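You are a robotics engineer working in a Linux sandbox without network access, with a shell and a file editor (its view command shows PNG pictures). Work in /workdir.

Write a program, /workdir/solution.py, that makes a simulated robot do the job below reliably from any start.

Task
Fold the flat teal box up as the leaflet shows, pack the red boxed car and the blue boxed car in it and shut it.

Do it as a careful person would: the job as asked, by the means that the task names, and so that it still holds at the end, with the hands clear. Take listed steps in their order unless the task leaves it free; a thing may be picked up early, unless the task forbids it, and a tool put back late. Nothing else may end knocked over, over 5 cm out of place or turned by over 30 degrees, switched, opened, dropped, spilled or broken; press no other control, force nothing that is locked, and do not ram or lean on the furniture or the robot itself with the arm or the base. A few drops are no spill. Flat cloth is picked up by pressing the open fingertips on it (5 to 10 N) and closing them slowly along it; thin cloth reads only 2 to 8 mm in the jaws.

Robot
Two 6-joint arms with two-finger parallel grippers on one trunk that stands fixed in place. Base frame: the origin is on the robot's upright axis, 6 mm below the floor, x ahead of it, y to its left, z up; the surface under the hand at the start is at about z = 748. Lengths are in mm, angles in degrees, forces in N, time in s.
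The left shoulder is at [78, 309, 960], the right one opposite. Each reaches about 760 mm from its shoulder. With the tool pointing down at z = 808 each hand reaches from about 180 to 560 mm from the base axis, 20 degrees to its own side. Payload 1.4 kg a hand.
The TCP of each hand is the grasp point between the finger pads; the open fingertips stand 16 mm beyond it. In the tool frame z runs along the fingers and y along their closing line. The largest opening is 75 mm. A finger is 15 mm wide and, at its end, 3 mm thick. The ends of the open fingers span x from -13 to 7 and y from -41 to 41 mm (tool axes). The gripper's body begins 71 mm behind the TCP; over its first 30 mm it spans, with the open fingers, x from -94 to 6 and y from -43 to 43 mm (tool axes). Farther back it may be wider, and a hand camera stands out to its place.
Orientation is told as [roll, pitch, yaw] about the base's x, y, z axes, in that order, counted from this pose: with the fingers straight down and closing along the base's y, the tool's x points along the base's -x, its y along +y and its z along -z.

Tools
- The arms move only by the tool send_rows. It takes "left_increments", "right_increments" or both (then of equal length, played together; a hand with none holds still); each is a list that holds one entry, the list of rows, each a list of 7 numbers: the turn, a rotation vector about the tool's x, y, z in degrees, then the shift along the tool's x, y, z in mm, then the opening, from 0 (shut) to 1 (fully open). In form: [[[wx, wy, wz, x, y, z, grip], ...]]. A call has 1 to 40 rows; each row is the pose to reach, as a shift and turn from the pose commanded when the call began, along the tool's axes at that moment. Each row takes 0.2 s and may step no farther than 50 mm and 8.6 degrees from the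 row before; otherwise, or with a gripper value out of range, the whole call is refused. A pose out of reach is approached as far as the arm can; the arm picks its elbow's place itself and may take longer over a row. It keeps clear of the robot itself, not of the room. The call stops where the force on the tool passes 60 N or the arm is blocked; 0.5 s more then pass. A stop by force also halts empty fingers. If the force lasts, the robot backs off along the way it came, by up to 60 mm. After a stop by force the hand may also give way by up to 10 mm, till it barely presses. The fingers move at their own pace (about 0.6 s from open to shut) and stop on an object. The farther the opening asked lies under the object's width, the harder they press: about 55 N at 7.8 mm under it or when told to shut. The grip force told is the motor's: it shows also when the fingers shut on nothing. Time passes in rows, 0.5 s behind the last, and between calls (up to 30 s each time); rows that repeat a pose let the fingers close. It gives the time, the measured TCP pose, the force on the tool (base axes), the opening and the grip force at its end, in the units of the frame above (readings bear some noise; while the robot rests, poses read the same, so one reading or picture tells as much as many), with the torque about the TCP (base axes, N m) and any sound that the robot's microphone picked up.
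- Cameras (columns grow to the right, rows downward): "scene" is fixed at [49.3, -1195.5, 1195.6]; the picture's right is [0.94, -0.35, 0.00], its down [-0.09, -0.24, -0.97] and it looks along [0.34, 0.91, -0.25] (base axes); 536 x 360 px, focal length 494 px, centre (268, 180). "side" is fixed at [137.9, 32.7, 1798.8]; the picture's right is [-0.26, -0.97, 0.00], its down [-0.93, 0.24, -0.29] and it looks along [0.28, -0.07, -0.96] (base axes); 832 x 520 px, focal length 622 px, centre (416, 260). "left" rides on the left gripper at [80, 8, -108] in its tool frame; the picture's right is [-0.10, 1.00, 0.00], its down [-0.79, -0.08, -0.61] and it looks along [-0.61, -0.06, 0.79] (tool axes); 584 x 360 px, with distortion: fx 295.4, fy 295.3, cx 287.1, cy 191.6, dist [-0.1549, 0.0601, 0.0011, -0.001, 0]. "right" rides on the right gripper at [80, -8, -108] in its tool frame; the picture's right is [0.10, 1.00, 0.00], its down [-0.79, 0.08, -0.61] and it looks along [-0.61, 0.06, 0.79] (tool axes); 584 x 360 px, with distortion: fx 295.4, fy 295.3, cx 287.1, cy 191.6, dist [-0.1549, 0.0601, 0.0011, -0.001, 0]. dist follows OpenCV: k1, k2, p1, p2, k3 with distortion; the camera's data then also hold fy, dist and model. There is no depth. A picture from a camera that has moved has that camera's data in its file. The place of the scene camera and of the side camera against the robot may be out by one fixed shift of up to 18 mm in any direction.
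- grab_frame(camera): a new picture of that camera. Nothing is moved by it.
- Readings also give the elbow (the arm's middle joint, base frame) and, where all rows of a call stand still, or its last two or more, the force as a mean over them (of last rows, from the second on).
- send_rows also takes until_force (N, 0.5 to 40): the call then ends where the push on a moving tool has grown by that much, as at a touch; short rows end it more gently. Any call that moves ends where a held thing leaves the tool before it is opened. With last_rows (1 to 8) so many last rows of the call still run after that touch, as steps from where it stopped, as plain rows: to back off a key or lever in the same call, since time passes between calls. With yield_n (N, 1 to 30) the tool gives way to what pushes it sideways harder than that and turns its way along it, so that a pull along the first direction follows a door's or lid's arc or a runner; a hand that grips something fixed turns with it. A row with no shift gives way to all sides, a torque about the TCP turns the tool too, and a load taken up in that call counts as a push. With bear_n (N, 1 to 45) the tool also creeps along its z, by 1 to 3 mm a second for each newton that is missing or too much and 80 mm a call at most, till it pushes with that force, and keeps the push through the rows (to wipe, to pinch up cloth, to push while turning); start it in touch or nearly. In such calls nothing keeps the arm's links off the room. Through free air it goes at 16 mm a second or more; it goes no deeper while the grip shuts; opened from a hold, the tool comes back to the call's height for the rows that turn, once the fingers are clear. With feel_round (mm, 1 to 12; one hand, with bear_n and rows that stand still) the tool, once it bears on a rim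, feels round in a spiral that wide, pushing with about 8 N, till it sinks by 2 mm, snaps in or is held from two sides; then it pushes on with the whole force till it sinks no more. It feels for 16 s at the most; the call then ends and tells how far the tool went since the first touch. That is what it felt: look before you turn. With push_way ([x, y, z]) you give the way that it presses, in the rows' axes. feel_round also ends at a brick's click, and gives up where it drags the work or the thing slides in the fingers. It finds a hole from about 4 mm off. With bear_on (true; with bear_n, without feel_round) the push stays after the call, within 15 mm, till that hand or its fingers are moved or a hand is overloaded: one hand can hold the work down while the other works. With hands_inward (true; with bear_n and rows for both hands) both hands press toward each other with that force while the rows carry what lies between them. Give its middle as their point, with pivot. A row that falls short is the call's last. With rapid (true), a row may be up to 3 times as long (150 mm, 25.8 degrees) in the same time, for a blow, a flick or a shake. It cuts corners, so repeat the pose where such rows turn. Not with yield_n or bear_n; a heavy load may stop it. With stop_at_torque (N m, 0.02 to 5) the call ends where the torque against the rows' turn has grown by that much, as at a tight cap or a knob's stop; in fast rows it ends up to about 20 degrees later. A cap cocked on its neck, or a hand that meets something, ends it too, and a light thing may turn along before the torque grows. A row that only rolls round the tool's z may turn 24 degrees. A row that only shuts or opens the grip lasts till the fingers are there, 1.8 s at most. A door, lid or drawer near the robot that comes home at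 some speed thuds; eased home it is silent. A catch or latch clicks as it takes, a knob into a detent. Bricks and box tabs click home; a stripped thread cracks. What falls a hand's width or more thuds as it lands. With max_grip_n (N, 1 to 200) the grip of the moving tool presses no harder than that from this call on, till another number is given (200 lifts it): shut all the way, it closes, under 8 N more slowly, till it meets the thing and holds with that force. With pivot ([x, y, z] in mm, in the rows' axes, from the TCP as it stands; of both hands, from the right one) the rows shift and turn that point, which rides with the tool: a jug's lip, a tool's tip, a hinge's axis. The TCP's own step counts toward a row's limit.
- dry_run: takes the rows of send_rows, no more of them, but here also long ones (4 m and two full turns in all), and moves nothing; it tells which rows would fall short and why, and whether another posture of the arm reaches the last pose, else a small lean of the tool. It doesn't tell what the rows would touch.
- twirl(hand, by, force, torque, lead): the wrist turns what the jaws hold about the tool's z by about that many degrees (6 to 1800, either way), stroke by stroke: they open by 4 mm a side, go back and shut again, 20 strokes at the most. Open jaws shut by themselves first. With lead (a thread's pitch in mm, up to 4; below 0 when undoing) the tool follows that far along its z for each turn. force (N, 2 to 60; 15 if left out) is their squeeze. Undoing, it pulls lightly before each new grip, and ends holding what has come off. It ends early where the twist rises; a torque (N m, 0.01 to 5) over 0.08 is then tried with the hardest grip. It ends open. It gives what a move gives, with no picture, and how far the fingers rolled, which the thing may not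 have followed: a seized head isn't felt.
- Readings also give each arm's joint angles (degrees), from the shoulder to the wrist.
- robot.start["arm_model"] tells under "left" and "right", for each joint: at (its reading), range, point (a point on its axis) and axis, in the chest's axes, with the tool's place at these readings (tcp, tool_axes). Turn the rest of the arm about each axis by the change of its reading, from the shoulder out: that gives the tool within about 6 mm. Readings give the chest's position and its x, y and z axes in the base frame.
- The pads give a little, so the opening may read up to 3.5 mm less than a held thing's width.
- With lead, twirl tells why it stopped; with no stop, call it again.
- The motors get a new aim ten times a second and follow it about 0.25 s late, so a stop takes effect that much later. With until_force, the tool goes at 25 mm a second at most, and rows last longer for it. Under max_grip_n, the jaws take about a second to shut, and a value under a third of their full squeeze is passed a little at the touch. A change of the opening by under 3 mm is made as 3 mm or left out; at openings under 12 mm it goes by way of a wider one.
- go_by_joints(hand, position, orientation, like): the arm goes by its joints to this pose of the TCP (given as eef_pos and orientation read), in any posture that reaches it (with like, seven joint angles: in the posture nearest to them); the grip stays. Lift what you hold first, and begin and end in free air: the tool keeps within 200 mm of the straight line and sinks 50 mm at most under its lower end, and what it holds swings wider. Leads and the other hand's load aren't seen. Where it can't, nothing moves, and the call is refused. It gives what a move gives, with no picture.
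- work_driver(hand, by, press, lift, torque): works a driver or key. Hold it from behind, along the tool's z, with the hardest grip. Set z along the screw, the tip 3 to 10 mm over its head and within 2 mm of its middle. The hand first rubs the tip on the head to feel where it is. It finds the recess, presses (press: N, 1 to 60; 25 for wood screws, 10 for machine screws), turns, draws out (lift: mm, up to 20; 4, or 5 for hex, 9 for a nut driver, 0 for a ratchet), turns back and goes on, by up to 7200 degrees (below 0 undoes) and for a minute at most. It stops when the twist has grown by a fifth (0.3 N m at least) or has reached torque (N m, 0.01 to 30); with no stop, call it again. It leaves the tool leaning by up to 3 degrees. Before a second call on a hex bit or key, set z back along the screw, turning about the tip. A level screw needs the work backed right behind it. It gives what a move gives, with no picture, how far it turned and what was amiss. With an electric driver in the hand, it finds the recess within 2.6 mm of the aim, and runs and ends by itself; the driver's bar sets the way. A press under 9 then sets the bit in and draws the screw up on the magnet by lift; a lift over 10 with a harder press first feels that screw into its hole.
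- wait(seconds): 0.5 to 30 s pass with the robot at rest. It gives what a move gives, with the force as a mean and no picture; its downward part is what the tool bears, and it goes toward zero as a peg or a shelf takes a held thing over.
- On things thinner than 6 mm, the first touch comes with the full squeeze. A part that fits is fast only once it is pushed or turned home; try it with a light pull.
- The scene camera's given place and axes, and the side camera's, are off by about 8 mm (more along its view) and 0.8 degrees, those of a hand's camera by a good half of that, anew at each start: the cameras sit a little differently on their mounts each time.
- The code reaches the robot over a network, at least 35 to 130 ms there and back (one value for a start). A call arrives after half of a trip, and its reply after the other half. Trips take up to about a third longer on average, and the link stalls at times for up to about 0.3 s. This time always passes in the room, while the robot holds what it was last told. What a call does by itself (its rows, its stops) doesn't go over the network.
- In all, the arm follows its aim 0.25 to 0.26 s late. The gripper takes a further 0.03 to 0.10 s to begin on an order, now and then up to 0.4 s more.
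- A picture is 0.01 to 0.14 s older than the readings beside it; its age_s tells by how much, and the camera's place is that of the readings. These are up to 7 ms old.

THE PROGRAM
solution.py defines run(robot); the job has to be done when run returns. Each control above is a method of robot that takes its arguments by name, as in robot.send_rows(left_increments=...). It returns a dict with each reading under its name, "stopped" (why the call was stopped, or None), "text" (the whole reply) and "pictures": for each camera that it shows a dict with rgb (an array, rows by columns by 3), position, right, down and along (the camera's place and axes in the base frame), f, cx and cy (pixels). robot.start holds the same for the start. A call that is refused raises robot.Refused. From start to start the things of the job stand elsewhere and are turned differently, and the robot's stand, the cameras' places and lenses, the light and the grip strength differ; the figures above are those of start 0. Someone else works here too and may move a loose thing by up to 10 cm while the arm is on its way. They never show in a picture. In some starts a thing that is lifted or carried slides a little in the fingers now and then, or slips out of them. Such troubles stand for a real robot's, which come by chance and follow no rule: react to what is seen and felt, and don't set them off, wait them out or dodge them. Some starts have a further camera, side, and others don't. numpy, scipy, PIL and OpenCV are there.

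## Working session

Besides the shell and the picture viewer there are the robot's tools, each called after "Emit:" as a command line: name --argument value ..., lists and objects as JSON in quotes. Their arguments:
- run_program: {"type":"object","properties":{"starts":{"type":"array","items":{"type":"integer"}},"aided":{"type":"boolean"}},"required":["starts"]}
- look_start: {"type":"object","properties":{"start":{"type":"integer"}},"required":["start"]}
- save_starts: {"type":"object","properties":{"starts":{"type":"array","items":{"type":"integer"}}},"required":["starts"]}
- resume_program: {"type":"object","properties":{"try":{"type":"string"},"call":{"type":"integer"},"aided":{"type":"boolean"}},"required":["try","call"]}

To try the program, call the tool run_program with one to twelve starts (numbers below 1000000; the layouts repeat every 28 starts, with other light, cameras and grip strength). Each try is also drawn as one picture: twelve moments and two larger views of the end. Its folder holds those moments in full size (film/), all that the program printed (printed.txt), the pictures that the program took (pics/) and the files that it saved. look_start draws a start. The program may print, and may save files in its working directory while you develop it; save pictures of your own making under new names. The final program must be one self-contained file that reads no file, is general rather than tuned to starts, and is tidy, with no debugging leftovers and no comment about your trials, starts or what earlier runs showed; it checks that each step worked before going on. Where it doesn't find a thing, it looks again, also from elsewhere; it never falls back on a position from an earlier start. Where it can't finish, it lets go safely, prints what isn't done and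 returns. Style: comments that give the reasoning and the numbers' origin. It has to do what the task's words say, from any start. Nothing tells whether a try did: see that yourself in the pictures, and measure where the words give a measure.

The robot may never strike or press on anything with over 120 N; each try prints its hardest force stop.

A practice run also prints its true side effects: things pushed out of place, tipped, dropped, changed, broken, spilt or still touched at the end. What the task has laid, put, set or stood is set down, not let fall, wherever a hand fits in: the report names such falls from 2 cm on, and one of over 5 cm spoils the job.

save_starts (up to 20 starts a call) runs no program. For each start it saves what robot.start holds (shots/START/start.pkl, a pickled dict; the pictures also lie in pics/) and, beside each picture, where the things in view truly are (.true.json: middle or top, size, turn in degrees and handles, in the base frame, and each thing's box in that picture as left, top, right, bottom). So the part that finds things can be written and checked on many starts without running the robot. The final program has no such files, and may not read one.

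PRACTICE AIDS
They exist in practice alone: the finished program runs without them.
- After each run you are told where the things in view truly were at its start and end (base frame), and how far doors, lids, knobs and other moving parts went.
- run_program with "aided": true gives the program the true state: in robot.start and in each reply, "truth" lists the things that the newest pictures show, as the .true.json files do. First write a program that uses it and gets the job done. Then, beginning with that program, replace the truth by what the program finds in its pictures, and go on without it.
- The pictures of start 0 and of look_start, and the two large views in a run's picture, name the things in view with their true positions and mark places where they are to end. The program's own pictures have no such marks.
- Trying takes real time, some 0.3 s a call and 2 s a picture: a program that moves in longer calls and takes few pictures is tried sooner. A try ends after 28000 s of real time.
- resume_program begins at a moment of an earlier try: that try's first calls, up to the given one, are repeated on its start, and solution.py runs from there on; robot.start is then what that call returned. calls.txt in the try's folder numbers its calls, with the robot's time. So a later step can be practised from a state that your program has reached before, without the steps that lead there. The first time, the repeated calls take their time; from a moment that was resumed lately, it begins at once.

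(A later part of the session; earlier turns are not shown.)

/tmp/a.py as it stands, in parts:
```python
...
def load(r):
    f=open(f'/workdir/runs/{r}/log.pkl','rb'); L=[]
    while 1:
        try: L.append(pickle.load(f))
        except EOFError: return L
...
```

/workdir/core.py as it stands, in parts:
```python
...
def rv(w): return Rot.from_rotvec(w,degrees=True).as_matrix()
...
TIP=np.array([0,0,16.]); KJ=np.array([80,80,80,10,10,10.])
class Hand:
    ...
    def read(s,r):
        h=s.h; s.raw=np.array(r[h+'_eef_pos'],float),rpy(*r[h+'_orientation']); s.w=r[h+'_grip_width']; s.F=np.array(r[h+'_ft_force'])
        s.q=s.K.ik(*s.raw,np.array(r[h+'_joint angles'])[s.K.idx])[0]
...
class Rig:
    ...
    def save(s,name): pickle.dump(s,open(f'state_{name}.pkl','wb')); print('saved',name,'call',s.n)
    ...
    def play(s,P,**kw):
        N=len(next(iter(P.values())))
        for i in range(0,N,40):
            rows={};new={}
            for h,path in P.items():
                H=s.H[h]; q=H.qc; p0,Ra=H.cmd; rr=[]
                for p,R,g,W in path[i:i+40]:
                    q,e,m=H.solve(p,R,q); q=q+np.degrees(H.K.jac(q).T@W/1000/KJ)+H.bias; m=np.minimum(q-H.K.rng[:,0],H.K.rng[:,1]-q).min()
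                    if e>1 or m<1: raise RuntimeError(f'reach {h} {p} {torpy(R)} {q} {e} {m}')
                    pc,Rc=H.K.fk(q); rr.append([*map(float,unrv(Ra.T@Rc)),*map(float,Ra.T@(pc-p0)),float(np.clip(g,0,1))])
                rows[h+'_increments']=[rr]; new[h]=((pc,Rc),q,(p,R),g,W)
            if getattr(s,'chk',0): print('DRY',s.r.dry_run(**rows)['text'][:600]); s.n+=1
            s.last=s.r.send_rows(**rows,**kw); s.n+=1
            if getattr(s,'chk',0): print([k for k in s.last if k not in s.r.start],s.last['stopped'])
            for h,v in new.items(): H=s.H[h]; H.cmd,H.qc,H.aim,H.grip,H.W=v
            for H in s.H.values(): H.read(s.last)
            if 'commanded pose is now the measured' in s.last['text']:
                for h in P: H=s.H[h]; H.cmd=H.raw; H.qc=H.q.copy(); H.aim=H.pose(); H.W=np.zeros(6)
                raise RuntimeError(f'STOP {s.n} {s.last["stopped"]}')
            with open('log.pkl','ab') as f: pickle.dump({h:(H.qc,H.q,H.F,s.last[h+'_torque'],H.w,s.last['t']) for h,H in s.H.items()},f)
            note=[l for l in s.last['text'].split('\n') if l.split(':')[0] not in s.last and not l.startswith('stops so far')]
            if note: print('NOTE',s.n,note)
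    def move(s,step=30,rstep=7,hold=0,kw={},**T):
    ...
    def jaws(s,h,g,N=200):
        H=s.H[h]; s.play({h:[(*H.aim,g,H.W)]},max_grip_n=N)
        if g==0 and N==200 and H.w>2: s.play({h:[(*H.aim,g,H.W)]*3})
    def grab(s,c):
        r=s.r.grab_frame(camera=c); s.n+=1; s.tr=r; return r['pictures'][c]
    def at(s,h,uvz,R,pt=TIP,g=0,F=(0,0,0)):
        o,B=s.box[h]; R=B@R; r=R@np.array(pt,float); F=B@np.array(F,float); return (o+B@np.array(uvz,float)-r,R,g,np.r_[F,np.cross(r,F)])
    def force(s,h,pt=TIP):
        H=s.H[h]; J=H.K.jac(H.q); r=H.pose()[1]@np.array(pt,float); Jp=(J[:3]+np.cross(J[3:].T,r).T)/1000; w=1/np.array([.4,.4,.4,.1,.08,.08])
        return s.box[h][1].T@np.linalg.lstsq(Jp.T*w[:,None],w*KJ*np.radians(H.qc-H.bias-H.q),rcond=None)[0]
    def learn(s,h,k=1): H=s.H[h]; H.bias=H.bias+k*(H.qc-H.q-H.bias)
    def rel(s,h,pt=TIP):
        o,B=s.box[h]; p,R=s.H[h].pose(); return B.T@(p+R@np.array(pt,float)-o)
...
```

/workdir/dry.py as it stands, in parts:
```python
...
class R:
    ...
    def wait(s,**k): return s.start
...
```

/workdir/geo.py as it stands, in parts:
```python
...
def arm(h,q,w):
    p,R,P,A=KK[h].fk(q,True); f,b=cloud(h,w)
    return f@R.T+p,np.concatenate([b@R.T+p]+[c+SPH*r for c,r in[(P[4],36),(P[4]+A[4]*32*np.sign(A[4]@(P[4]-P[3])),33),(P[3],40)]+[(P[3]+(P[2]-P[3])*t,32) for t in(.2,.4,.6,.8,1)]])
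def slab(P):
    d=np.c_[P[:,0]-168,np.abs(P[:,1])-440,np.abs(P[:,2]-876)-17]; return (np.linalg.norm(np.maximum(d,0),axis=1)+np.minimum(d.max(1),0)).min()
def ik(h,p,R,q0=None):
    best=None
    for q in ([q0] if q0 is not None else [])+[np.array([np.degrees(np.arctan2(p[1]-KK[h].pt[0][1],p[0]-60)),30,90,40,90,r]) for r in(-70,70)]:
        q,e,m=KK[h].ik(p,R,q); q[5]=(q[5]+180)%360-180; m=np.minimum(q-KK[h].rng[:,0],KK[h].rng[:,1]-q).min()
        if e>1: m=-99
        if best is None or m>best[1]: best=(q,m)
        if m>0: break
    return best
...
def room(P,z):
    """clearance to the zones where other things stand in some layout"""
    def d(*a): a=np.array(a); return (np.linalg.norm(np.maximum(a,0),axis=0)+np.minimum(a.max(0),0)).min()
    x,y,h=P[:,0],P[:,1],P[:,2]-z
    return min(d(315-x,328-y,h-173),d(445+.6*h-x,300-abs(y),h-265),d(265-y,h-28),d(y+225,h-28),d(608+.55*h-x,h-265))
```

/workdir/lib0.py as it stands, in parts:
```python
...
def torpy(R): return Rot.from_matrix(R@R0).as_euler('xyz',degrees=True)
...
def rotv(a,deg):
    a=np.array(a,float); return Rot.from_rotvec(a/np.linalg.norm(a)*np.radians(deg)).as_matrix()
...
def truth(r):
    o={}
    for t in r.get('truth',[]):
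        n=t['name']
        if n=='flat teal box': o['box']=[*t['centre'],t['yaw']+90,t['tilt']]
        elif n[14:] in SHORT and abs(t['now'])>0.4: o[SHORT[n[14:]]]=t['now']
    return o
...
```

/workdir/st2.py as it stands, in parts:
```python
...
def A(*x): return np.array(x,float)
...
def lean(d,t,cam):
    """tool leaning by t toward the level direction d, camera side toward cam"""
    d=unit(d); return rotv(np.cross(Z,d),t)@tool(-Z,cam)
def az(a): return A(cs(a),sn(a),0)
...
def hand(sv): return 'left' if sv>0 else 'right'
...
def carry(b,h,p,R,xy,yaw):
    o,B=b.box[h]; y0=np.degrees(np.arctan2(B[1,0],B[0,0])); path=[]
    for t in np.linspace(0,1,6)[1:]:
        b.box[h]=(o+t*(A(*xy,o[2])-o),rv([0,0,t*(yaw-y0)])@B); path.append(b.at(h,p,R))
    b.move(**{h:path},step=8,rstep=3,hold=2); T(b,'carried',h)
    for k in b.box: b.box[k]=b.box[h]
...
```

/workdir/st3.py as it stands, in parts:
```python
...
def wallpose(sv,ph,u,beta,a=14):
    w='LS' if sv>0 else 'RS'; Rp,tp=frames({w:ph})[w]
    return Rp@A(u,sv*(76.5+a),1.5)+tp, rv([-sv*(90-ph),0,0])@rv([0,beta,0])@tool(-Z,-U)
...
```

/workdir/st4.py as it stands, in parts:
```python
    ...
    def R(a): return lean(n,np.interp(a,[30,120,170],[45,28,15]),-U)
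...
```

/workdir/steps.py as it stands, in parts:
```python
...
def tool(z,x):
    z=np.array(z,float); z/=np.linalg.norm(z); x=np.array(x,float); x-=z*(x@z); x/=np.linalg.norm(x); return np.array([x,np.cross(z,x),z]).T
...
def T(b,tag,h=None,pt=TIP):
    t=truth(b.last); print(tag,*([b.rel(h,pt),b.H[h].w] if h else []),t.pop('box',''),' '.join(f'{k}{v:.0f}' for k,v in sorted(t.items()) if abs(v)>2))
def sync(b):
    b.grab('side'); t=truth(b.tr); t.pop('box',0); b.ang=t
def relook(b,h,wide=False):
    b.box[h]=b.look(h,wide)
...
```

```bash
cd /workdir && head -22 runs/035_start6/printed.txt; cat > solution.py <<'EOF'
import sys; sys.path.insert(0,'/workdir')
from st4 import *
def run(robot):
    b=Rig.load(robot,'/workdir/runs/035_start6/state_f2.pkl'); sync(b); v0=25
    h='left'; R=lambda l:rv([0,-l,0])@lean(V,np.interp(l,[20,36],[15,8]),-V); side=1 if R(0)[0,1]>0 else -1
    def P(z,g,F=0,l=0): return b.at(h,(-62,v0+3,z),R(l),TIP,g,-F*Z)
    def S(t): T(b,t,h); print('   ',b.force(h),b.last['left_finger_force'])
    for N in (30,40,200):
        b.move(left=P(20,0,0),hold=5,kw=dict(max_grip_n=N)); S(f'pinch {N}')
    for F in (12,24):
        b.move(left=P(16,0,F),step=3,hold=1); S(f'push {F}')
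    b.move(left=P(b.rel(h)[2],0,0),hold=1); b.move(left=P(b.rel(h)[2],.3,0),hold=3); S('rel')
    b.save('f3'); print(b.last['text'])
EOF
python3 dry.py
```

```text
look left 164 165 d [ 0.2 -0.   0.3] [-0.2 -0.  -0.3]
look right 84 86 d [ 0.7  5.9 -0.4] [-0.1 -0.  -0.6]
peak [ 1.2 44.9 21.7] 0.0 [359.0, -1.0, 737.0, 0.0, 0] LBE-33 LFE-33 LS148 RS71
peak [ 1.5 42.3 16.1] 0.0 [359.0, -1.0, 737.0, 0.0, 0] LBE-65 LFE-65 LS158 RS71
free [359.0, -1.0, 737.0, 0.0, 0] LBE-35 LFE-35 LS87 RS71
look right 208 228 d [-1.3  0.9  1.8] [-0.8  0.3  0.1]
look left 119 123 d [ 0.1 -0.3 -0.7] [-0.3  0.   0.1]
ear 90 [-72.7 -50.1  35.4] [-65.4 -50.3  37.6] 0.0 [359.0, -1.0, 737.0, 0.0, 0] LBE-35 LFE-35 LS87 RFE94 RS84
ear 145 [-41.2 -57.8  32.8] [-38.5 -67.6  31.7] 0.0 [359.0, -1.0, 737.0, 0.0, 0] LBE-35 LFE-35 LS87 RFE151 RS68
ear [ 0.8  0.5 -0.4] [-39.5 -58.1  32.3] 0.0 [359.0, -1.0, 737.0, 0.0, 0] LBE-35 LFE-35 LS87 RFE141 RS68
free [359.0, -1.0, 737.0, 0.0, 0] LBE-35 LFE-35 LS87 RFE78 RS66
look right 104 145 d [-3.1  2.8 -2. ] [-1.9 -1.7 -2.8]
pinched [ 38.1 -83.5  14.7] 2.2 [362.0, 3.0, 737.0, -2.0, 1] LBE-35 LFE-35 LS87 RFE78 RS68
carried [ 37.9 -76.8  14.2] 2.0 [380.0, 37.0, 737.0, -53.0, 0] LBE-35 LFE-35 LS87 RFE78 RS67
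saved p1 call 187
look left 96 125 d [ 2.5  6.1 -0.3] [4.5 3.1 0.6]
ear 15 [-110.9   72.7   16.7] [ 0.1 -0.   1. ] [-113.9   70.8   13.9] 0.0 [380.0, 36.0, 737.0, -53.0, 0] LFE15 LS86 RFE78 RS82
ear 50 [-99.   46.7  18.1] [0.  0.4 1. ] [-98.9  44.3  16.4] 0.0 [380.0, 36.0, 737.0, -53.0, 0] LBE-35 LFE47 LS87 RFE78 RS82
ear 90 [-82.4  32.7  24.5] [0.8 0.1 1.3] [-81.4  35.1  22.4] 0.0 [380.0, 36.0, 738.0, -53.0, 1] LBE-35 LFE76 LS85 RFE78 RS83
ear 140 [-43.9  33.7  25.9] [ 0.8 -0.  -0.4] [-41.3  41.8  27.3] 0.0 [380.0, 36.0, 737.0, -53.0, 0] LBE-35 LFE145 LS93 RFE78 RS82
ear [ 0.2  0.6 -1.1] [-44.   33.   26.8] 0.0 [380.0, 36.0, 737.0, -53.0, 0] LBE-35 LFE129 LS93 RFE78 RS82
free [380.0, 36.0, 737.0, -53.0, 0] LBE-35 LFE74 LS87 RFE78 RS82
dry done
```

Emit:
resume_program --try "035_start6" --call 226 --aided true

```text
start 6: the program ran to its end; ended at 416 s after 8 calls; force stops 0; side effects: car box inner is still touched; car box right side is still touched; picture: runs/036_start6/film.png
truly, at the start (base frame, mm): flat teal box middle [438.0, -33.0, 737.0], turned -83.0 degrees; boxed car middle [379.0, 178.0, 750.0], turned -63.0 degrees; flat teal box inside top [440.0, -33.0, 738.0], turned -83.0 degrees; boxed car middle [303.0, -311.0, 751.0], turned -69.0 degrees; carburetor middle [279.0, -494.0, 747.0], turned -96.0 degrees; block battery middle [338.0, 425.0, 745.0], turned -96.0 degrees; knurled top nut middle [337.0, 501.0, 746.0], turned 174.0 degrees; battery cover middle [329.0, 346.0, 747.0], turned -96.0 degrees; crank pulley middle [293.0, -415.0, 744.0], turned -96.0 degrees; square mast middle [473.0, 370.0, 815.0], turned -96.0 degrees; white lamp pod middle [344.0, 591.0, 747.0], turned -96.0 degrees; finned valve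 cover middle [388.0, -506.0, 745.0], turned -96.0 degrees; intake manifold middle [402.0, -427.0, 746.0], turned -96.0 degrees; start tree base middle [487.0, 539.0, 754.0], turned -96.0 degrees; model engine leaflet middle [551.0, -656.0, 868.0], turned -96.0 degrees
truly, at the end (base frame, mm): flat teal box middle [388.0, 37.0, 737.0], turned -144.0 degrees; boxed car middle [487.0, 216.0, 750.0], turned 0.0 degrees; flat teal box inside top [389.0, 36.0, 738.0], turned -144.0 degrees; boxed car middle [303.0, -311.0, 751.0], turned -69.0 degrees; flat teal box left front ear middle [389.0, 120.0, 758.0], turned to 89.5 degrees (shut 90.0, open 0.0); flat teal box inner wall middle [354.0, 84.0, 762.0], turned to 98.2 degrees (shut 90.0, open 0.0); flat teal box wall top middle [349.0, 91.0, 781.0], turned to 67.9 degrees (shut 90.0, open 0.0); flat teal box front wall middle [347.0, 93.0, 758.0], turned to 89.0 degrees (shut 90.0, open 0.0); flat teal box right side middle [327.0, -7.0, 758.0], turned to 92.1 degrees (shut 90.0, open 0.0); flat teal box right back ear middle [380.0, -80.0, 758.0], turned to -0.4 degrees (shut 90.0, open 0.0); flat teal box right front ear middle [310.0, 62.0, 757.0], turned to 89.6 degrees (shut 90.0, open 0.0); flat teal box left side middle [450.0, 83.0, 758.0], turned to 89.6 degrees (shut 90.0, open 0.0); flat teal box back wall middle [442.0, -36.0, 737.0], turned to 0.0 degrees (shut 90.0, open 0.0); flat teal box right lid wing middle [423.0, -159.0, 737.0], turned to 1.5 degrees (shut 90.0, open 0.0); flat teal box left back ear middle [512.0, 22.0, 758.0], turned to -35.0 degrees (shut 90.0, open 0.0); flat teal box lid middle [492.0, -105.0, 737.0], turned to 0.0 degrees (shut 90.0, open 0.0)
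truly, parts that move: flat teal box left side turns from 90 (shut) to 0 (open) degrees: 66.7 at the start, 66.7 to 157.8 on the way, 89.6 at the end; flat teal box right side turns from 90 (shut) to 0 (open) degrees: 71 at the start, 66.4 to 92.2 on the way, 92.1 at the end; flat teal box back wall turns from 90 (shut) to 0 (open) degrees: -0 at the start, -0 to 3 on the way, 0 at the end; flat teal box front wall turns from 90 (shut) to 0 (open) degrees: 0 at the start, 0 to 90.6 on the way, 89 at the end; flat teal box left front ear turns from 90 (shut) to 0 (open) degrees: 0 at the start, -65.2 to 145.3 on the way, 89.5 at the end; flat teal box left back ear turns from 90 (shut) to 0 (open) degrees: 0.1 at the start, -65.2 to 0.1 on the way, -35 at the end; flat teal box right back ear turns from 90 (shut) to 0 (open) degrees: 0.1 at the start, -0.4 to 0.1 on the way, -0.4 at the end; flat teal box right front ear turns from 90 (shut) to 0 (open) degrees: 0 at the start, 0 to 151.1 on the way, 89.6 at the end
pinch 30 [-62.6  29.3  20.8] 8.8 [388.0, 37.0, 737.0, -54.0, 0] FW90 IW110 LBE-35 LFE90 LS90 RFE90 RS92 WT70
    [ 0.  -0.1 -0.7] 28.0
pinch 40 [-62.7  29.3  20.8] 8.8 [388.0, 37.0, 737.0, -54.0, 0] FW90 IW110 LBE-35 LFE90 LS90 RFE90 RS92 WT70
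    [ 0.  -0.1 -0.6] 34.9
pinch 200 [-63.   29.   20.8] 8.6 [388.0, 37.0, 737.0, -54.0, 0] FW90 IW110 LBE-35 LFE90 LS90 RFE90 RS92 WT70
    [ 0.1 -0.1 -0.6] 57.5
push 12 [-62.9  30.6  19.1] 8.5 [388.0, 37.0, 737.0, -54.0, 0] FW90 IW109 LBE-35 LFE90 LS90 RFE90 RS92 WT71
    [  0.4  -0.8 -13.7] 57.7
push 24 [-63.3  31.9  18.6] 8.5 [388.0, 37.0, 737.0, -54.0, 0] FW90 IW110 LBE-35 LFE90 LS90 RFE90 RS92 WT71
    [  0.5  -1.  -25.6] 57.9
rel [-63.   29.5  20.4] 22.7 [388.0, 37.0, 737.0, -54.0, 0] FW89 IW98 LBE-35 LFE90 LS90 RFE90 RS92 WT68
    [ 0.2 -0.1 -0.6] 0.5
saved f3 call 234
t: 415.6
left_eef_pos: [370.5, 111.6, 775.1]
left_orientation: [0.6, 19.1, 30.3]
left_ft_force: [0.2, 0.1, -0.5]
left_mean force: [0.68, -0.63, -0.05]
left_torque: [0.09, 0.04, -0.07]
left_grip_width: 22.7
left_finger_force: 0.5
left_joint angles: [19.7, 50.6, 0.0, 86.3, 56.2, 75.9, 48.3]
left_elbow: [270.9, 224.0, 1128.0]
right_eef_pos: [345.9, -38.6, 768.3]
right_orientation: [-6.9, 8.0, -54.3]
right_ft_force: [-2.3, -1.8, 4.9]
right_mean force: [-2.91, -2.02, 5.98]
right_torque: [0.07, -0.51, -0.03]
right_grip_width: 2.2
right_finger_force: 58.5
right_joint angles: [32.7, 45.6, 0.0, 93.4, 48.4, 82.4, 86.0]
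right_elbow: [236.0, -187.0, 1144.9]
left joints allow a turn about the tool's z of: [170.0, -70.0]
chest position: [-0.1, 0.1, 960.0]
chest axes: [[1.0, 0.0, 0.0001], [0.0, 1.0, 0.0], [-0.0001, 0.0, 1.0]]
```

```bash
cd /workdir && cat > solution.py <<'EOF'
import sys; sys.path.insert(0,'/workdir')
from st4 import *
def run(robot):
    b=Rig.load(robot,'/workdir/runs/035_start6/state_f2.pkl'); sync(b); v0=25
    h='left'; R=lambda l:rv([0,-l,0])@lean(V,np.interp(l,[20,36],[15,8]),-V); side=1 if R(0)[0,1]>0 else -1
    def P(z,g,F=0,l=0): return b.at(h,(-62,v0+3,z),R(l),TIP,g,-F*Z)
    def S(t): T(b,t,'right'); print('   ',b.L.w)
    b.move(left=P(20,0,0),hold=5,kw=dict(max_grip_n=45)); b.move(left=P(20,0,5))
    p,Rw=wallpose(-1,92,35,10); b.move(right=b.at('right',p,Rw)); b.jaws('right',.3); b.move(right=b.at('right',p+Z*60,Rw,g=.3)); S('let go'); b.jaws('right',0)
    Rp=lean(-V,12,-U)
    b.move(right=[b.at('right',(-61,-55,75),Rp)],hold=1); b.move(right=[b.at('right',(-61,-55,48),Rp)],step=6); S('on')
    for F in (8,16,24): b.move(right=[b.at('right',(-61,-55,46),Rp,F=-Z*F)],step=6,hold=1); S(F)
    for N in (20,12,8,5):
        b.move(left=P(20,0,5),hold=3,kw=dict(max_grip_n=N)); S(f'pinch {N}')
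    b.jaws(h,.3); S('open'); b.move(right=[b.at('right',(-61,-55,48),Rp),b.at('right',(-61,-55,80),Rp)]); S('off')
    b.save('f3')
EOF
python3 dry.py
```

```text
(11,) right k0/5 tip[-61. -55.  70.] q[ 52.  32. 102.  39.  94. 105.] e0 m13 shelf49 hands2 table138 room206
(12,) right k0/5 tip[-61. -55.  48.] q[ 52.  35. 104.  36.  94. 104.] e0 m14 shelf44 hands5 table116 room191
(14,) left k3/4 tip[-62.  28.  20.] q[20. 51. 87. 53. 78. 49.] e0 m35 shelf149 hands6 table72 room76
(15,) right k10/12 tip[-61. -55.  64.] q[ 52.  33. 102.  38.  94. 104.] e0 m14 shelf47 hands1 table133 room203
dry done
```

```bash
cd /workdir && cat > srch.py <<'EOF'
from st4 import *
import geo
from scipy.spatial import cKDTree
def ev(h,c,yaw,tip,R,w=0,other=None,zt=738):
    B=rv([0,0,yaw]); Rw=B@R; p=A(*c,zt)+B@A(*tip)-Rw@TIP; q,m=geo.ik(h,p,Rw); C=np.concatenate(geo.arm(h,q,w))
    return dict(q=q,m=m,shelf=min(geo.slab(C+[0,0,d]) for d in(-7,12)),room=geo.room(C,zt),hands=99 if other is None else other.query(C)[0].min(),C=C)
def tree(*a,**k): return cKDTree(ev(*a,**k)['C'])
def best(h,c,yaw,tip,other,dirs,leans,cams,w=0,n=5):
    out=[]
    for d in dirs:
        for l in leans:
            for cm in cams:
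                e=ev(h,c,yaw,tip,lean(az(d),l,az(cm)),w,other); out.append((min(e['m']*2,e['shelf'],e['hands'],e['room']),d,l,cm,e))
    for s,d,l,cm,e in sorted(out,key=lambda x:-x[0])[:n]: print(f'dir {d} lean {l} cam {cm}: m{e["m"]:.0f} shelf{e["shelf"]:.0f} hands{e["hands"]:.0f} room{e["room"]:.0f}',e['q'].round())
if __name__=='__main__':
    t=tree('left',(388,36),-54,(-62,28,20),lean(V,15,-V),9)
    for l in (10,20,30): best('right',(388,36),-54,(-61,-60,46),t,(-120,-90,-60,-30,0),(l,),(120,150,180,210,240,270),n=3)
EOF
python3 srch.py
```

```text
dir 0 lean 10 cam 180: m19 shelf75 hands13 room181 [45. 40. 95. 43. 80. 99.]
dir -30 lean 10 cam 180: m17 shelf63 hands11 room178 [ 46.  36. 102.  35.  82. 101.]
dir 0 lean 10 cam 210: m41 shelf49 hands9 room201 [45. 45. 87. 47. 80. 70.]
dir -30 lean 20 cam 180: m20 shelf68 hands25 room162 [ 43.  34. 110.  23.  74.  98.]
dir 0 lean 20 cam 180: m23 shelf93 hands22 room166 [41. 41. 97. 40. 70. 95.]
dir -60 lean 20 cam 180: m16 shelf42 hands14 room165 [ 47.  29. 118.  14.  83. 102.]
dir -30 lean 30 cam 180: m21 shelf72 hands41 room146 [ 39.  34. 117.  11.  65.  97.]
dir -60 lean 30 cam 180: m16 shelf33 hands31 room151 [ 45.  27. 129.  -4.  80. 102.]
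dir 0 lean 30 cam 210: m47 shelf80 hands26 room175 [38. 48. 90. 41. 60. 62.]
```

```bash
cd /workdir && sed -i 's/Rp=lean(-V,12,-U)/Rp=lean(az(-25),23,-U)/; s/-61,-55/-61,-58/g' solution.py && python3 dry.py
```

```text
(11,) right k4/5 tip[-61. -58.  75.] q[ 43.  33. 105.  34.  72.  98.] e0 m20 shelf93 hands8 table111 room177
(15,) right k11/12 tip[-61. -58.  80.] q[ 43.  33. 105.  35.  72.  98.] e0 m20 shelf96 hands8 table116 room180
dry done
```

Emit:
resume_program --try "035_start6" --call 226 --aided true

```text
start 6: the program ran to its end; ended at 427 s after 18 calls; force stops 0; side effects: car box left side is still touched; picture: runs/037_start6/film.png
truly, at the start (base frame, mm): flat teal box middle [438.0, -33.0, 737.0], turned -83.0 degrees; boxed car middle [379.0, 178.0, 750.0], turned -63.0 degrees; flat teal box inside top [440.0, -33.0, 738.0], turned -83.0 degrees; boxed car middle [303.0, -311.0, 751.0], turned -69.0 degrees; carburetor middle [279.0, -494.0, 747.0], turned -96.0 degrees; block battery middle [338.0, 425.0, 745.0], turned -96.0 degrees; knurled top nut middle [337.0, 501.0, 746.0], turned 174.0 degrees; battery cover middle [329.0, 346.0, 747.0], turned -96.0 degrees; crank pulley middle [293.0, -415.0, 744.0], turned -96.0 degrees; square mast middle [473.0, 370.0, 815.0], turned -96.0 degrees; white lamp pod middle [344.0, 591.0, 747.0], turned -96.0 degrees; finned valve cover middle [388.0, -506.0, 745.0], turned -96.0 degrees; intake manifold middle [402.0, -427.0, 746.0], turned -96.0 degrees; start tree base middle [487.0, 539.0, 754.0], turned -96.0 degrees; model engine leaflet middle [551.0, -656.0, 868.0], turned -96.0 degrees
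truly, at the end (base frame, mm): flat teal box middle [388.0, 38.0, 737.0], turned -144.0 degrees; boxed car middle [487.0, 216.0, 750.0], turned 0.0 degrees; flat teal box inside top [389.0, 37.0, 738.0], turned -144.0 degrees; boxed car middle [303.0, -311.0, 751.0], turned -69.0 degrees; flat teal box front wall middle [347.0, 94.0, 758.0], turned to 89.3 degrees (shut 90.0, open 0.0); flat teal box inner wall middle [351.0, 88.0, 758.0], turned to 88.1 degrees (shut 90.0, open 0.0); flat teal box wall top middle [349.0, 91.0, 780.0], turned to 90.9 degrees (shut 90.0, open 0.0); flat teal box left side middle [450.0, 83.0, 758.0], turned to 89.5 degrees (shut 90.0, open 0.0); flat teal box right side middle [326.0, -8.0, 758.0], turned to 89.2 degrees (shut 90.0, open 0.0); flat teal box back wall middle [442.0, -35.0, 737.0], turned to -0.0 degrees (shut 90.0, open 0.0); flat teal box left back ear middle [512.0, 23.0, 758.0], turned to -35.0 degrees (shut 90.0, open 0.0); flat teal box right back ear middle [380.0, -80.0, 758.0], turned to -0.4 degrees (shut 90.0, open 0.0); battery cover middle [329.0, 346.0, 747.0], turned -96.0 degrees; flat teal box lid middle [493.0, -104.0, 737.0], turned to 0.0 degrees (shut 90.0, open 0.0); flat teal box left lid wing middle [565.0, -54.0, 737.0], turned to 0.0 degrees (shut 90.0, open 0.0); flat teal box right lid wing middle [423.0, -158.0, 737.0], turned to 1.4 degrees (shut 90.0, open 0.0)
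truly, parts that move: flat teal box inner wall turns from 90 (shut) to 0 (open) degrees: 100.4 at the start, 88.1 to 109.5 on the way, 88.1 at the end; flat teal box wall top turns from 90 (shut) to 0 (open) degrees: 72.4 at the start, 70.6 to 90.9 on the way, 90.9 at the end; flat teal box front wall turns from 90 (shut) to 0 (open) degrees: 89.1 at the start, 89.1 to 89.9 on the way, 89.3 at the end; flat teal box right side turns from 90 (shut) to 0 (open) degrees: 92.1 at the start, 89.2 to 92.1 on the way, 89.2 at the end; flat teal box right back ear turns from 90 (shut) to 0 (open) degrees: -0.4 at the start, -0.4 to -0.4 on the way, -0.4 at the end; flat teal box left side turns from 90 (shut) to 0 (open) degrees: 89.7 at the start, 89.5 to 89.7 on the way, 89.5 at the end; flat teal box back wall turns from 90 (shut) to 0 (open) degrees: -0 at the start, -0.7 to 0.3 on the way, -0 at the end; flat teal box right lid wing turns from 90 (shut) to 0 (open) degrees: 1.5 at the start, 1.4 to 1.5 on the way, 1.4 at the end
let go [ 41.  -76.1  71. ] 22.1 [388.0, 37.0, 737.0, -54.0, 1] FW90 IW108 LBE-35 LS90 RS91 WT72
    8.6
on [-58.5 -54.9  52.6] 0.0 [388.0, 37.0, 737.0, -54.0, 1] FW90 IW108 LBE-35 LS90 RS91 WT72
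    8.6
8 [-57.3 -55.3  50.5] 0.0 [388.0, 38.0, 737.0, -54.0, 1] FW90 IW108 LBE-35 LS90 RS91 WT72
    8.6
16 [-55.8 -55.9  49.5] 0.0 [388.0, 38.0, 737.0, -54.0, 1] FW90 IW108 LBE-35 LS90 RS91 WT72
    8.6
24 [-54.1 -60.4  44.1] 0.0 [388.0, 38.0, 737.0, -54.0, 1] FW90 IW108 LBE-35 LS90 RS91 WT72
    8.6
pinch 20 [-54.7 -60.4  43.9] 0.0 [388.0, 38.0, 737.0, -54.0, 1] FW90 IW108 LBE-35 LS90 RS91 WT72
    8.6
pinch 12 [-54.7 -60.4  43.9] 0.0 [388.0, 38.0, 737.0, -54.0, 1] FW90 IW108 LBE-35 LS90 RS91 WT72
    8.6
pinch 8 [-54.7 -60.4  43.9] 0.0 [388.0, 38.0, 737.0, -54.0, 1] FW90 IW108 LBE-35 LS90 RS91 WT72
    8.6
pinch 5 [-54.7 -60.4  43.9] 0.0 [388.0, 38.0, 737.0, -54.0, 1] FW90 IW108 LBE-35 LS90 RS91 WT72
    8.6
open [-53.7 -60.   43.2] 0.0 [388.0, 38.0, 737.0, -54.0, 0] FW90 IW88 LBE-35 LS90 RS89 WT91
    22.7
off [-58.7 -56.5  76.8] 0.0 [388.0, 38.0, 737.0, -54.0, 0] FW89 IW88 LBE-35 LS90 RS89 WT91
    22.5
saved f3 call 244
```

```bash
cd /workdir && tail -8 runs/037_start6/calls.txt | cut -c1-300; grep -ril click runs/037_start6 | head
```

```text
237 415.8 s send_rows
238 417.4 s send_rows
239 418.8 s send_rows
240 420.2 s send_rows
241 421.6 s send_rows
242 422.9 s send_rows
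243 423.9 s send_rows
244 426.9 s send_rows
```

View /workdir/runs/037_start6/film.png

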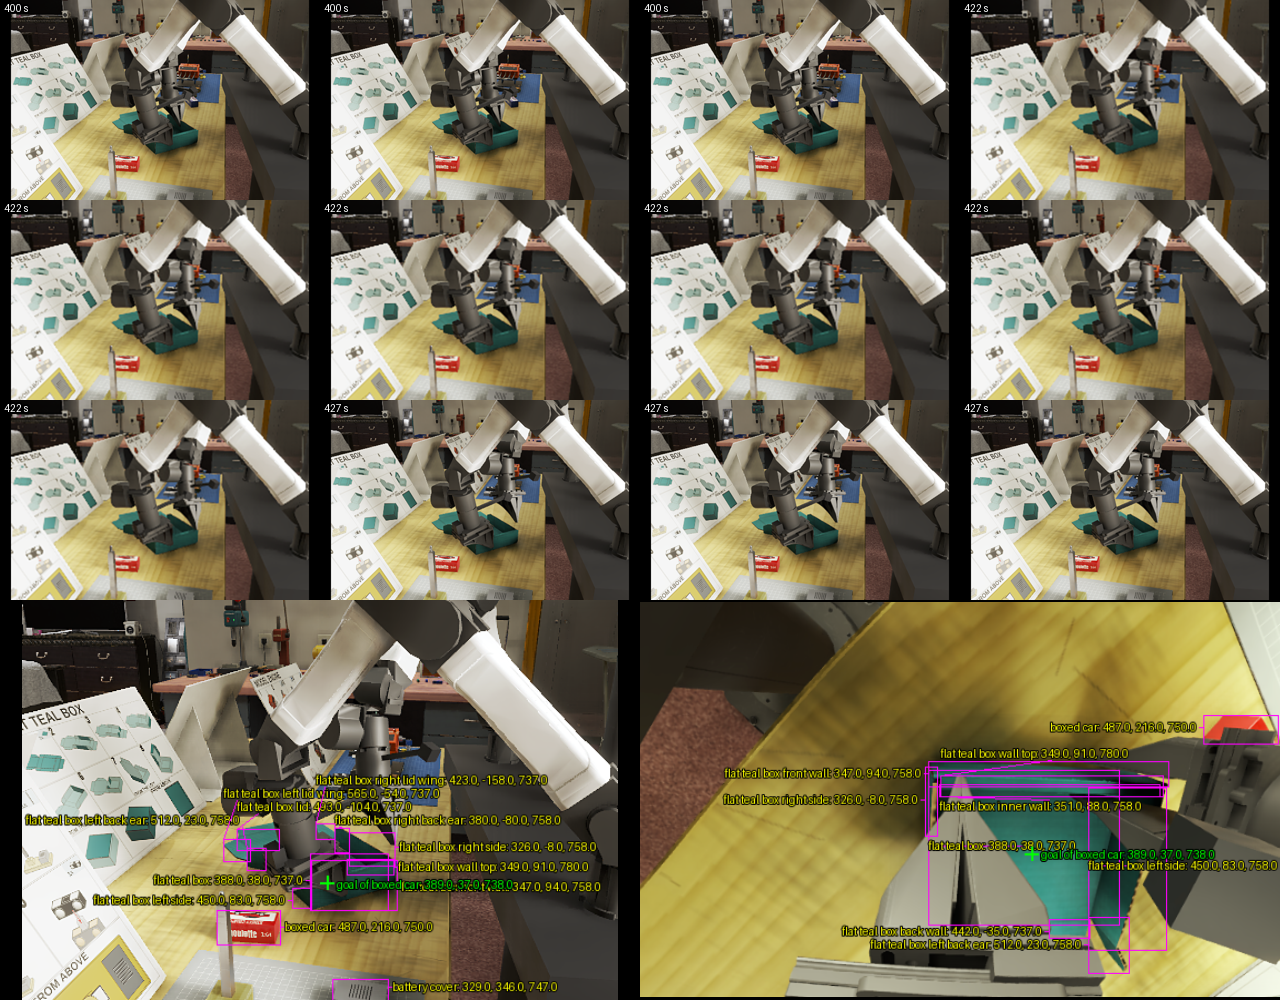

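```bash
cd /workdir && cat > s2.py <<'EOF'
from srch import *
def sc(e): return min(e['m']*2,e['shelf'],e['room']+5)
def strad(c,n,L,cam,l):
    c=A(*c,0); return [(c+n*12+Z*3,lean(n,3,cam),60),(c+n*5+Z*12,lean(-n,22,cam),50),(c+n*(L+8),lean(n,l,cam),0),(c+n*(L+8)+Z*70,lean(n,l,cam),0),(c-n*22+Z*8,lean(n,8,cam),0)]
def task(h,c,yaw,opts): return max(min(sc(ev(h,c,yaw,*p)) for p in o) for o in opts)
for yaw in (-50,-65,-80,-90):
  for c in ((310,70),(340,70),(370,70),(310,110),(340,110),(370,110),(340,150)):
    r=[task('right',c,yaw,[strad((190,71.8*s),V*s,35,cam,20) for cam in(U,-U)]) for s in(1,-1)]
    r+=[task('right',c,yaw,[strad((240.5,0),U,36,cam,25) for cam in(V,-V)])]
    r+=[task('left',c,yaw,[[((-65,25,20),lean(V,15,-V),10)]])]
    r+=[task('left',c,yaw,[[((u,v,3),lean(az(180),25,az(cm)),0)] for cm in(180,270)]) for u,v in((140,-30),(140,30),(170,0))]
    r+=[task('right',c,yaw,[[((110,s*100,20),lean(az(d),15,az(cm)),0)] for cm in(0,270) for d in (0,-90)]) for s in(1,-1)]
    r+=[task('right',c,yaw,[[((0,0,46),lean(U,20,-V),0),((72,0,150),lean(U,20,-V),0),((235,0,30),lean(U,45,-V),0)]])]
    print(yaw,c,np.round(r).astype(int))
EOF
python3 s2.py
```

```text
-50 (310, 70) [-198   41 -107   54  106  143  133   78   75 -198]
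-50 (340, 70) [-198   31 -102   54  135  134  124   64   91 -198]
-50 (370, 70) [-198   18 -198   54  129  124  113   60   87 -198]
-50 (310, 110) [-198   30 -117   37  106  131  143   75   75 -198]
-50 (340, 110) [-198   18 -112   37  135  131  135   70   86 -198]
-50 (370, 110) [-198    1 -198   37  139  124  125 -198   87 -198]
-50 (340, 150) [-198   -1 -121    7  130   95  133 -198   80 -198]
-65 (310, 70) [-198   11   13   62  105  142  115   96   27   30]
-65 (340, 70) [-198   39   13   62  126  134  115   91   57   21]
-65 (370, 70) [-198   37   12   62  126  123  115   86   87    6]
-65 (310, 110) [-198   11   30   40  105  141  144   95   27   43]
-65 (340, 110) [-198   38   30   40  135  141  138   85   57   29]
-65 (370, 110) [-198   31   12   40  144  131  129   71   87    4]
-65 (340, 150) [-198   34   35   23  127  128  140   60   57    8]
-80 (310, 70) [-15 -16  -1  76  86 133 106 112   6  23]
-80 (340, 70) [-198    5   -1   66  115  130  106  105   36    4]
-80 (370, 70) [-198   24   -1   55  124  121  116   96   66   -5]
-80 (310, 110) [-198  -16   25   54   86  144  120  100    6   35]
-80 (340, 110) [-198   -2   25   54  115  137  137   92   36   35]
-80 (370, 110) [-198   24   25   54  144  128  129   81   66   35]
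-80 (340, 150) [-198   -2   37   33  115  115  145   74   36   52]
-90 (310, 70) [  4 -17  -2  67  67 127  97 113  -3  30]
-90 (340, 70) [  2 -16  -2  57  97 127 107 107  27  30]
-90 (370, 70) [-198    0   -2   45  127  117  107   99   57   25]
-90 (310, 110) [ -8 -17  22  67  67 127  97 101  -3  33]
-90 (340, 110) [ -7 -16  22  61  97 134 127  94  27  33]
-90 (370, 110) [-198    0   22   49  127  125  129   85   57   33]
-90 (340, 150) [-33 -16  34  42  97 123 127  79  27  61]
```

```bash
cd /workdir && cat > s2.py <<'EOF'
from srch import *
def sc(e): return min(e['m']*2,e['shelf'],e['room']+5)
def strad(c,n,L,cam,l):
    c=A(*c,0); return [(c+n*12+Z*3,lean(n,3,cam),60),(c+n*5+Z*12,lean(-n,22,cam),50),(c+n*(L+8),lean(n,l,cam),0),(c+n*(L+8)+Z*50,lean(n,l,cam),0),(c-n*22+Z*8,lean(n,8,cam),0)]
def task(h,c,yaw,opts): return max(min(sc(ev(h,c,yaw,*p)) for p in o) for o in opts)
for yaw in (0,-20,-35,-45,-55):
  for c in ((270,20),(300,20),(270,60),(300,60),(270,100),(300,100),(270,140),(300,140)):
    r=[task(hand(s),c,yaw,[strad((190,71.8*s),V*s,35,cam,25) for cam in(U,-U)]) for s in(1,-1)]
    r+=[task('right',c,yaw,[strad((240.5,v),U,36,cam,20) for cam in(V,-V) for v in(0,-35)])]
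    r+=[task(hand(s),c,yaw,[[((u,v,3),lean(az(d),25,az(cm)),0)] for cm in(180,) for d in (90*s,120*s)]) for s,u,v in((1,170,0),(-1,170,0))]
    r+=[task(hand(s),c,yaw,[[((110,s*100,20),lean(az(d),15,az(cm)),0)] for cm in(0,270,90) for d in (0,90*s)]) for s in(1,-1)]
    r+=[task('right',c,yaw,[[((0,0,46),lean(U,20,-V),0),((72,0,150),lean(U,20,-V),0),((225,-30,30),lean(U,40,-V),0)]])]
    if min(r[:2])>0: print(yaw,c,np.round(r).astype(int))
EOF
python3 s2.py
```

```text
(no output)
```

```bash
cd /workdir && cat > s3.py <<'EOF'
from srch import *
def strad(c,n,L,cam,l):
    c=A(*c,0); return [(c+n*12+Z*3,lean(n,3,cam),60),(c+n*5+Z*12,lean(-n,22,cam),50),(c+n*(L+8),lean(n,l,cam),0),(c+n*(L+8)+Z*50,lean(n,l,cam),0),(c-n*22+Z*8,lean(n,8,cam),0)]
for cam in (U,-U):
  for p in strad((190,71.8),V,35,cam,25):
    e=ev('left',(270,0),0,*p); print(e['q'],e['m'].round() if e['m']>-99 else -99,round(e['shelf']),round(e['room']))
K=geo.KK['left']; p,R,P,A_=K.fk(np.array([0,30,90,60,90,0.]),True); print(p,torpy(R),P,A_,sep='\n')
EOF
python3 s3.py
```

```text
[  30.1   45.    95.1   38.4   87.4 -149.8] -32.0 198 113
[  39.3   59.7   67.9   66.7  106.8 -138.5] -21.0 178 109
[  16.9   40.3  110.6   21.4   66.1 -161.5] -43.0 197 79
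[  16.9   32.9  108.8   30.6   66.1 -161.5] -43.0 198 106
[  32.3   45.6   93.    37.1   83.2 -147.5] -29.0 198 115
[25.  61.5 62.8 54.4 87.3 25. ] 34.0 189 92
[ 33.3  88.4   9.9  93.9 108.2  35.3] -99 116 95
[13.7 54.9 81.3 37.5 65.8 15.1] 50.0 189 79
[13.7 49.2 79.3 45.2 65.8 15.1] 43.0 189 89
[26.9 62.6 60.  53.8 82.9 27.1] 34.0 186 93
[410.2 300.1 877.8]
[ 0. -0.  0.]
[[  60.   300.1  919.1]
 [  80.   300.1  960. ]
 [ 212.   300.1 1188.6]
 [ 454.2  300.1 1118. ]
 [ 493.7  300.1 1044.1]
 [ 454.1  300.1 1008.8]]
[[ 0.  0. -1.]
 [-0.  1.  0.]
 [-0.  1. -0.]
 [-0.  1. -0.]
 [ 1. -0.  0.]
 [-0. -0.  1.]]
```

```bash
cd /workdir && cat > st5.py <<'EOF'
from st4 import *
def crease(b,h,c,n,L,cam,d,peak,a1=25,a2=30,N=12,Fd=18,dwell=0,phi0=0):
    H=b.H[h]; c=A(*c,0); R0_=tool(-Z,cam); ax=np.cross(n,Z); side=-np.sign(R0_[:,1]@n); a0=-2.7
    def P(al,w,z=3,F=0,g=None): return b.at(h,c-n*d+Z*z,rotv(ax,al)@R0_,(0,side*(w/2+1),16),(w if g is None else max(g,0))/75,(0,0,-F))
    S=lambda t:T(b,t,h,(0,side*H.w/2,16))
    b.move(**{h:[P(a0,75,70)]},hold=2,kw=dict(max_grip_n=200)); b.learn(h,.7); relook(b,h,True)
    b.move(**{h:[P(a0,75,16)]},step=15,kw=dict(max_grip_n=N)); b.move(**{h:[P(a0,75),P(a0,75,3,Fd)]},step=6); S('down')
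    for amax in (a1,a2):
        hh=L*sn(phi0)
        def geo(al):
            dl=np.degrees(np.arcsin(min(.85,(hh+d*sn(al-a0))/L))); return d*cs(al)+L*cs(dl)+1.5*sn(dl),al-a0+dl
        w0=geo(a0)[0]
        b.move(**{h:[P(a0,w,3,Fd) for w in np.linspace(75,w0,4)[1:]]+[P(a0,w0,3,Fd,w0-10)]},hold=2); S('shut')
        b.move(**{h:[P(a,geo(a)[0],3,Fd,geo(a)[0]-10) for a in np.linspace(a0,amax,int((amax-a0)/3)+1)[1:]]},hold=1)
        w1,ph=geo(amax); S(f'top want {w1:.1f} {ph:.0f}')
        if amax==a1:
            b.move(**{h:[P(amax,min(75,w1+7),3,Fd),P(amax,75,3,Fd),P(a0,75,3,Fd)]},rstep=5,hold=1); S('back'); phi0=.58*(ph-14)
    we=d*sn(180-peak)/sn(180-peak+a2)
    for w2 in (35,20,we):
        b.move(**{h:[P(a2,w,3,Fd,w-3) for w in np.linspace(w1,w2,int(abs(w1-w2)/4)+2)[1:]]},hold=2,kw=dict(max_grip_n=20)); S(f'over {w2:.0f}'); w1=w2
    if dwell: b.r.wait(seconds=dwell); b.n+=1
    b.move(**{h:[P(a2,w,3,Fd) for w in np.linspace(we,55,10)[1:]]},hold=2); S('open')
    b.move(**{h:[P(a2,55),P(a2-10,55,25),P(5,55,70)]},step=15); S('left'); sync(b)
EOF
cat > solution.py <<'EOF'
import sys; sys.path.insert(0,'/workdir')
from st5 import *
def run(robot):
    b=Rig.load(robot,'/workdir/runs/037_start6/state_f3.pkl'); sync(b)
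    b.move(right=b.at('right',(40,-150,130),lean(az(-60),20,az(230))))
    p,R=A(-62,28,20),lean(V,15,-V); b.jaws('left',0,45); carry(b,'left',p,R,(325,100),-74)
    b.jaws('left',.3); b.move(left=[b.at('left',p+Z*60,R,g=.3),b.at('left',(-150,0,130),R,g=1)]); b.save('p2')
    crease(b,'right',(190,-71.8),-V,35,U,31,170,dwell=0)
    crease(b,'right',(240.5,0),U,36,-V,30,170,dwell=0)
    crease(b,'right',(190,71.8),V,35,U,31,170,dwell=25)
    b.save('w')
EOF
python3 - <<'EOF'
import re
s=open('/workdir/core.py').read()
s=s.replace("if l.split(':')[0] not in s.last and not l.startswith('stops so far')]","if not l.startswith(('stops so far','t:','left','right','chest','truth'))]")
open('/workdir/core.py','w').write(s)
s=open('/workdir/steps.py').read()
s=s.replace("def sync(b):\n    b.grab('side'); t=truth(b.tr); t.pop('box',0); b.ang=t","def sync(b):\n    b.grab('side'); t=truth(b.tr); t.pop('box',0); b.ang={**{k:v for k,v in b.ang.items() if abs(v)>10},**t}")
s=s.replace("for k,v in sorted(t.items()) if abs(v)>2))","for k,v in sorted(t.items()) if abs(v-SEEN.get(k,0))>1.5 and not SEEN.update({k:v})))").replace("def T(","SEEN={}\ndef T(")
open('/workdir/steps.py','w').write(s)
EOF
python3 dry.py
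```

```text
dry done
```

Emit:
resume_program --try "037_start6" --call 244 --aided true

```text
start 6: the program ran to its end; ended at 572 s after 52 calls; force stops 0; side effects: none; picture: runs/038_start6/film.png
truly, at the start (base frame, mm): flat teal box middle [438.0, -33.0, 737.0], turned -83.0 degrees; boxed car middle [379.0, 178.0, 750.0], turned -63.0 degrees; flat teal box inside top [440.0, -33.0, 738.0], turned -83.0 degrees; boxed car middle [303.0, -311.0, 751.0], turned -69.0 degrees; carburetor middle [279.0, -494.0, 747.0], turned -96.0 degrees; block battery middle [338.0, 425.0, 745.0], turned -96.0 degrees; knurled top nut middle [337.0, 501.0, 746.0], turned 174.0 degrees; battery cover middle [329.0, 346.0, 747.0], turned -96.0 degrees; crank pulley middle [293.0, -415.0, 744.0], turned -96.0 degrees; square mast middle [473.0, 370.0, 815.0], turned -96.0 degrees; white lamp pod middle [344.0, 591.0, 747.0], turned -96.0 degrees; finned valve cover middle [388.0, -506.0, 745.0], turned -96.0 degrees; intake manifold middle [402.0, -427.0, 746.0], turned -96.0 degrees; start tree base middle [487.0, 539.0, 754.0], turned -96.0 degrees; model engine leaflet middle [551.0, -656.0, 868.0], turned -96.0 degrees
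truly, at the end (base frame, mm): flat teal box middle [309.0, 126.0, 737.0], turned -166.0 degrees; boxed car middle [487.0, 216.0, 750.0], turned 0.0 degrees; flat teal box inside top [309.0, 125.0, 738.0], turned -166.0 degrees; boxed car middle [303.0, -311.0, 751.0], turned -69.0 degrees; flat teal box left lid wing middle [437.0, -25.0, 744.0], turned to 28.9 degrees (shut 90.0, open 0.0); flat teal box wall top middle [292.0, 190.0, 780.0], turned to 89.4 degrees (shut 90.0, open 0.0); flat teal box left back ear middle [418.0, 66.0, 758.0], turned to -34.8 degrees (shut 90.0, open 0.0); flat teal box lid middle [353.0, -44.0, 737.0], turned to -0.0 degrees (shut 90.0, open 0.0); flat teal box front wall middle [291.0, 193.0, 758.0], turned to 89.3 degrees (shut 90.0, open 0.0); flat teal box lid flap middle [372.0, -119.0, 747.0], turned to 37.0 degrees (shut 90.0, open 0.0); flat teal box inner wall middle [293.0, 186.0, 759.0], turned to 89.6 degrees (shut 90.0, open 0.0); flat teal box back wall middle [331.0, 38.0, 737.0], turned to 0.0 degrees (shut 90.0, open 0.0); battery cover middle [329.0, 346.0, 747.0], turned -96.0 degrees; flat teal box right side middle [234.0, 107.0, 758.0], turned to 89.1 degrees (shut 90.0, open 0.0); flat teal box right lid wing middle [271.0, -68.0, 746.0], turned to 36.9 degrees (shut 90.0, open 0.0); flat teal box left side middle [383.0, 145.0, 758.0], turned to 89.5 degrees (shut 90.0, open 0.0)
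truly, parts that move: flat teal box inner wall turns from 90 (shut) to 0 (open) degrees: 100.4 at the start, 88.1 to 109.5 on the way, 89.6 at the end; flat teal box wall top turns from 90 (shut) to 0 (open) degrees: 72.4 at the start, 70.6 to 90.9 on the way, 89.4 at the end; flat teal box front wall turns from 90 (shut) to 0 (open) degrees: 89.1 at the start, 89.1 to 89.9 on the way, 89.3 at the end; flat teal box right side turns from 90 (shut) to 0 (open) degrees: 92.1 at the start, 89.1 to 92.1 on the way, 89.1 at the end; flat teal box right back ear turns from 90 (shut) to 0 (open) degrees: -0.4 at the start, -0.4 to -0.4 on the way, -0.4 at the end; flat teal box left side turns from 90 (shut) to 0 (open) degrees: 89.7 at the start, 89.5 to 89.7 on the way, 89.5 at the end; flat teal box back wall turns from 90 (shut) to 0 (open) degrees: -0 at the start, -0.7 to 0.3 on the way, 0 at the end; flat teal box right lid wing turns from 90 (shut) to 0 (open) degrees: 1.5 at the start, 1.4 to 74.5 on the way, 36.9 at the end
738.0, -74.0, 1] FW89 IW90 LBE-35 LS90 RS89 WT91
saved p2 call 250
look right 121 179 d [0.9 3.8 4.8] [-1.  -0.3 -0.1]
down [189.1 -46.6  -1.1] 75.1 [311.0, 101.0, 737.0, -74.0, 0] 
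shut [190.4 -47.5  -1.3] 62.1 [310.0, 101.0, 737.0, -74.0, 0] RW2
top want 60.6 52 [188.3 -47.4  -0.2] 52.4 [311.0, 102.0, 737.0, -73.0, 0] RW49
back [188.7 -49.4  -1.1] 74.9 [311.0, 102.0, 737.0, -73.0, 0] RW22
shut [190.  -50.3  -1.2] 55.4 [310.0, 102.0, 737.0, -73.0, 0] 
top want 46.6 91 [187.5 -52.8  -0. ] 37.4 [314.0, 104.0, 737.0, -73.0, 0] RW74
over 35 [186.9 -54.8  -0.3] 31.7 [321.0, 108.0, 737.0, -72.0, 0] RW55
over 20 [186.6 -55.4   0.1] 29.9 [321.0, 109.0, 737.0, -72.0, 0] 
over 8 [186.6 -55.2  -0. ] 29.7 [321.0, 109.0, 737.0, -72.0, 0] RW58
open [186.9 -55.   -0.4] 54.2 [322.0, 109.0, 737.0, -72.0, 0] RW37
left [189.3 -39.3  68.9] 55.1 [322.0, 108.0, 737.0, -72.0, 0] 
look right 152 182 d [-1.9 12.4 -2.2] [ 0.8 -0.3  1.4]
down [214.6   0.2  -0.1] 73.3 [322.0, 108.0, 737.0, -72.0, 0] LFE90
shut [216.    0.2   0.1] 61.7 [323.0, 107.0, 737.0, -72.0, 0] 
top want 61.0 50 [216.    0.5   1.2] 52.4 [322.0, 109.0, 737.0, -72.0, 0] FL47
back [218.5   0.8   0.3] 74.9 [322.0, 109.0, 737.0, -72.0, 0] FL20
shut [218.8   0.6   0.3] 55.3 [323.0, 108.0, 737.0, -72.0, 0] 
top want 48.2 87 [222.7   0.2   1.4] 38.5 [323.0, 108.0, 737.0, -72.0, 0] FL75
over 35 [224.8   1.6   1.1] 32.6 [318.0, 120.0, 737.0, -72.0, 0] FL52
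over 20 [224.9   1.6   1.8] 30.1 [318.0, 121.0, 737.0, -72.0, 0] 
over 8 [224.4   1.3   1.7] 30.1 [318.0, 121.0, 737.0, -72.0, 0] 
open [225.5   1.7   1.4] 54.5 [318.0, 122.0, 737.0, -72.0, 0] FL37
left [213.6  -1.7  65.1] 55.4 [317.0, 122.0, 737.0, -72.0, 0] 
look right 158 201 d [-16.1  -1.6   2.2] [-1.   0.2  0.9]
down [190.9  45.6   0.5] 72.9 [317.0, 122.0, 737.0, -72.0, 0] 
shut [189.6  48.8  -0.1] 60.7 [319.0, 123.0, 737.0, -71.0, 0] 
top want 60.6 52 [190.8  48.8   0.7] 49.1 [318.0, 123.0, 737.0, -72.0, 0] LW19
back [190.9  50.9  -0.3] 74.9 [318.0, 123.0, 737.0, -72.0, 0] 
shut [190.2  51.4   0.1] 54.5 [318.0, 124.0, 737.0, -72.0, 0] 
top want 46.6 91 [190.1  50.7  -0.1] 38.7 [315.0, 125.0, 737.0, -73.0, 0] LW60
over 35 [189.5  50.4  -0.7] 31.7 [310.0, 127.0, 737.0, -75.0, 0] LW50
over 20 [189.3  50.7  -0.3] 30.8 [310.0, 127.0, 737.0, -75.0, 0] LW52
over 8 [189.3  50.   -0.9] 30.2 [310.0, 127.0, 737.0, -75.0, 0] LW53
open [187.5  50.3  -0.1] 53.8 [309.0, 127.0, 737.0, -75.0, 0] LW29
left [190.   40.9  69. ] 54.5 [309.0, 126.0, 737.0, -76.0, 0] 
saved w call 296
```

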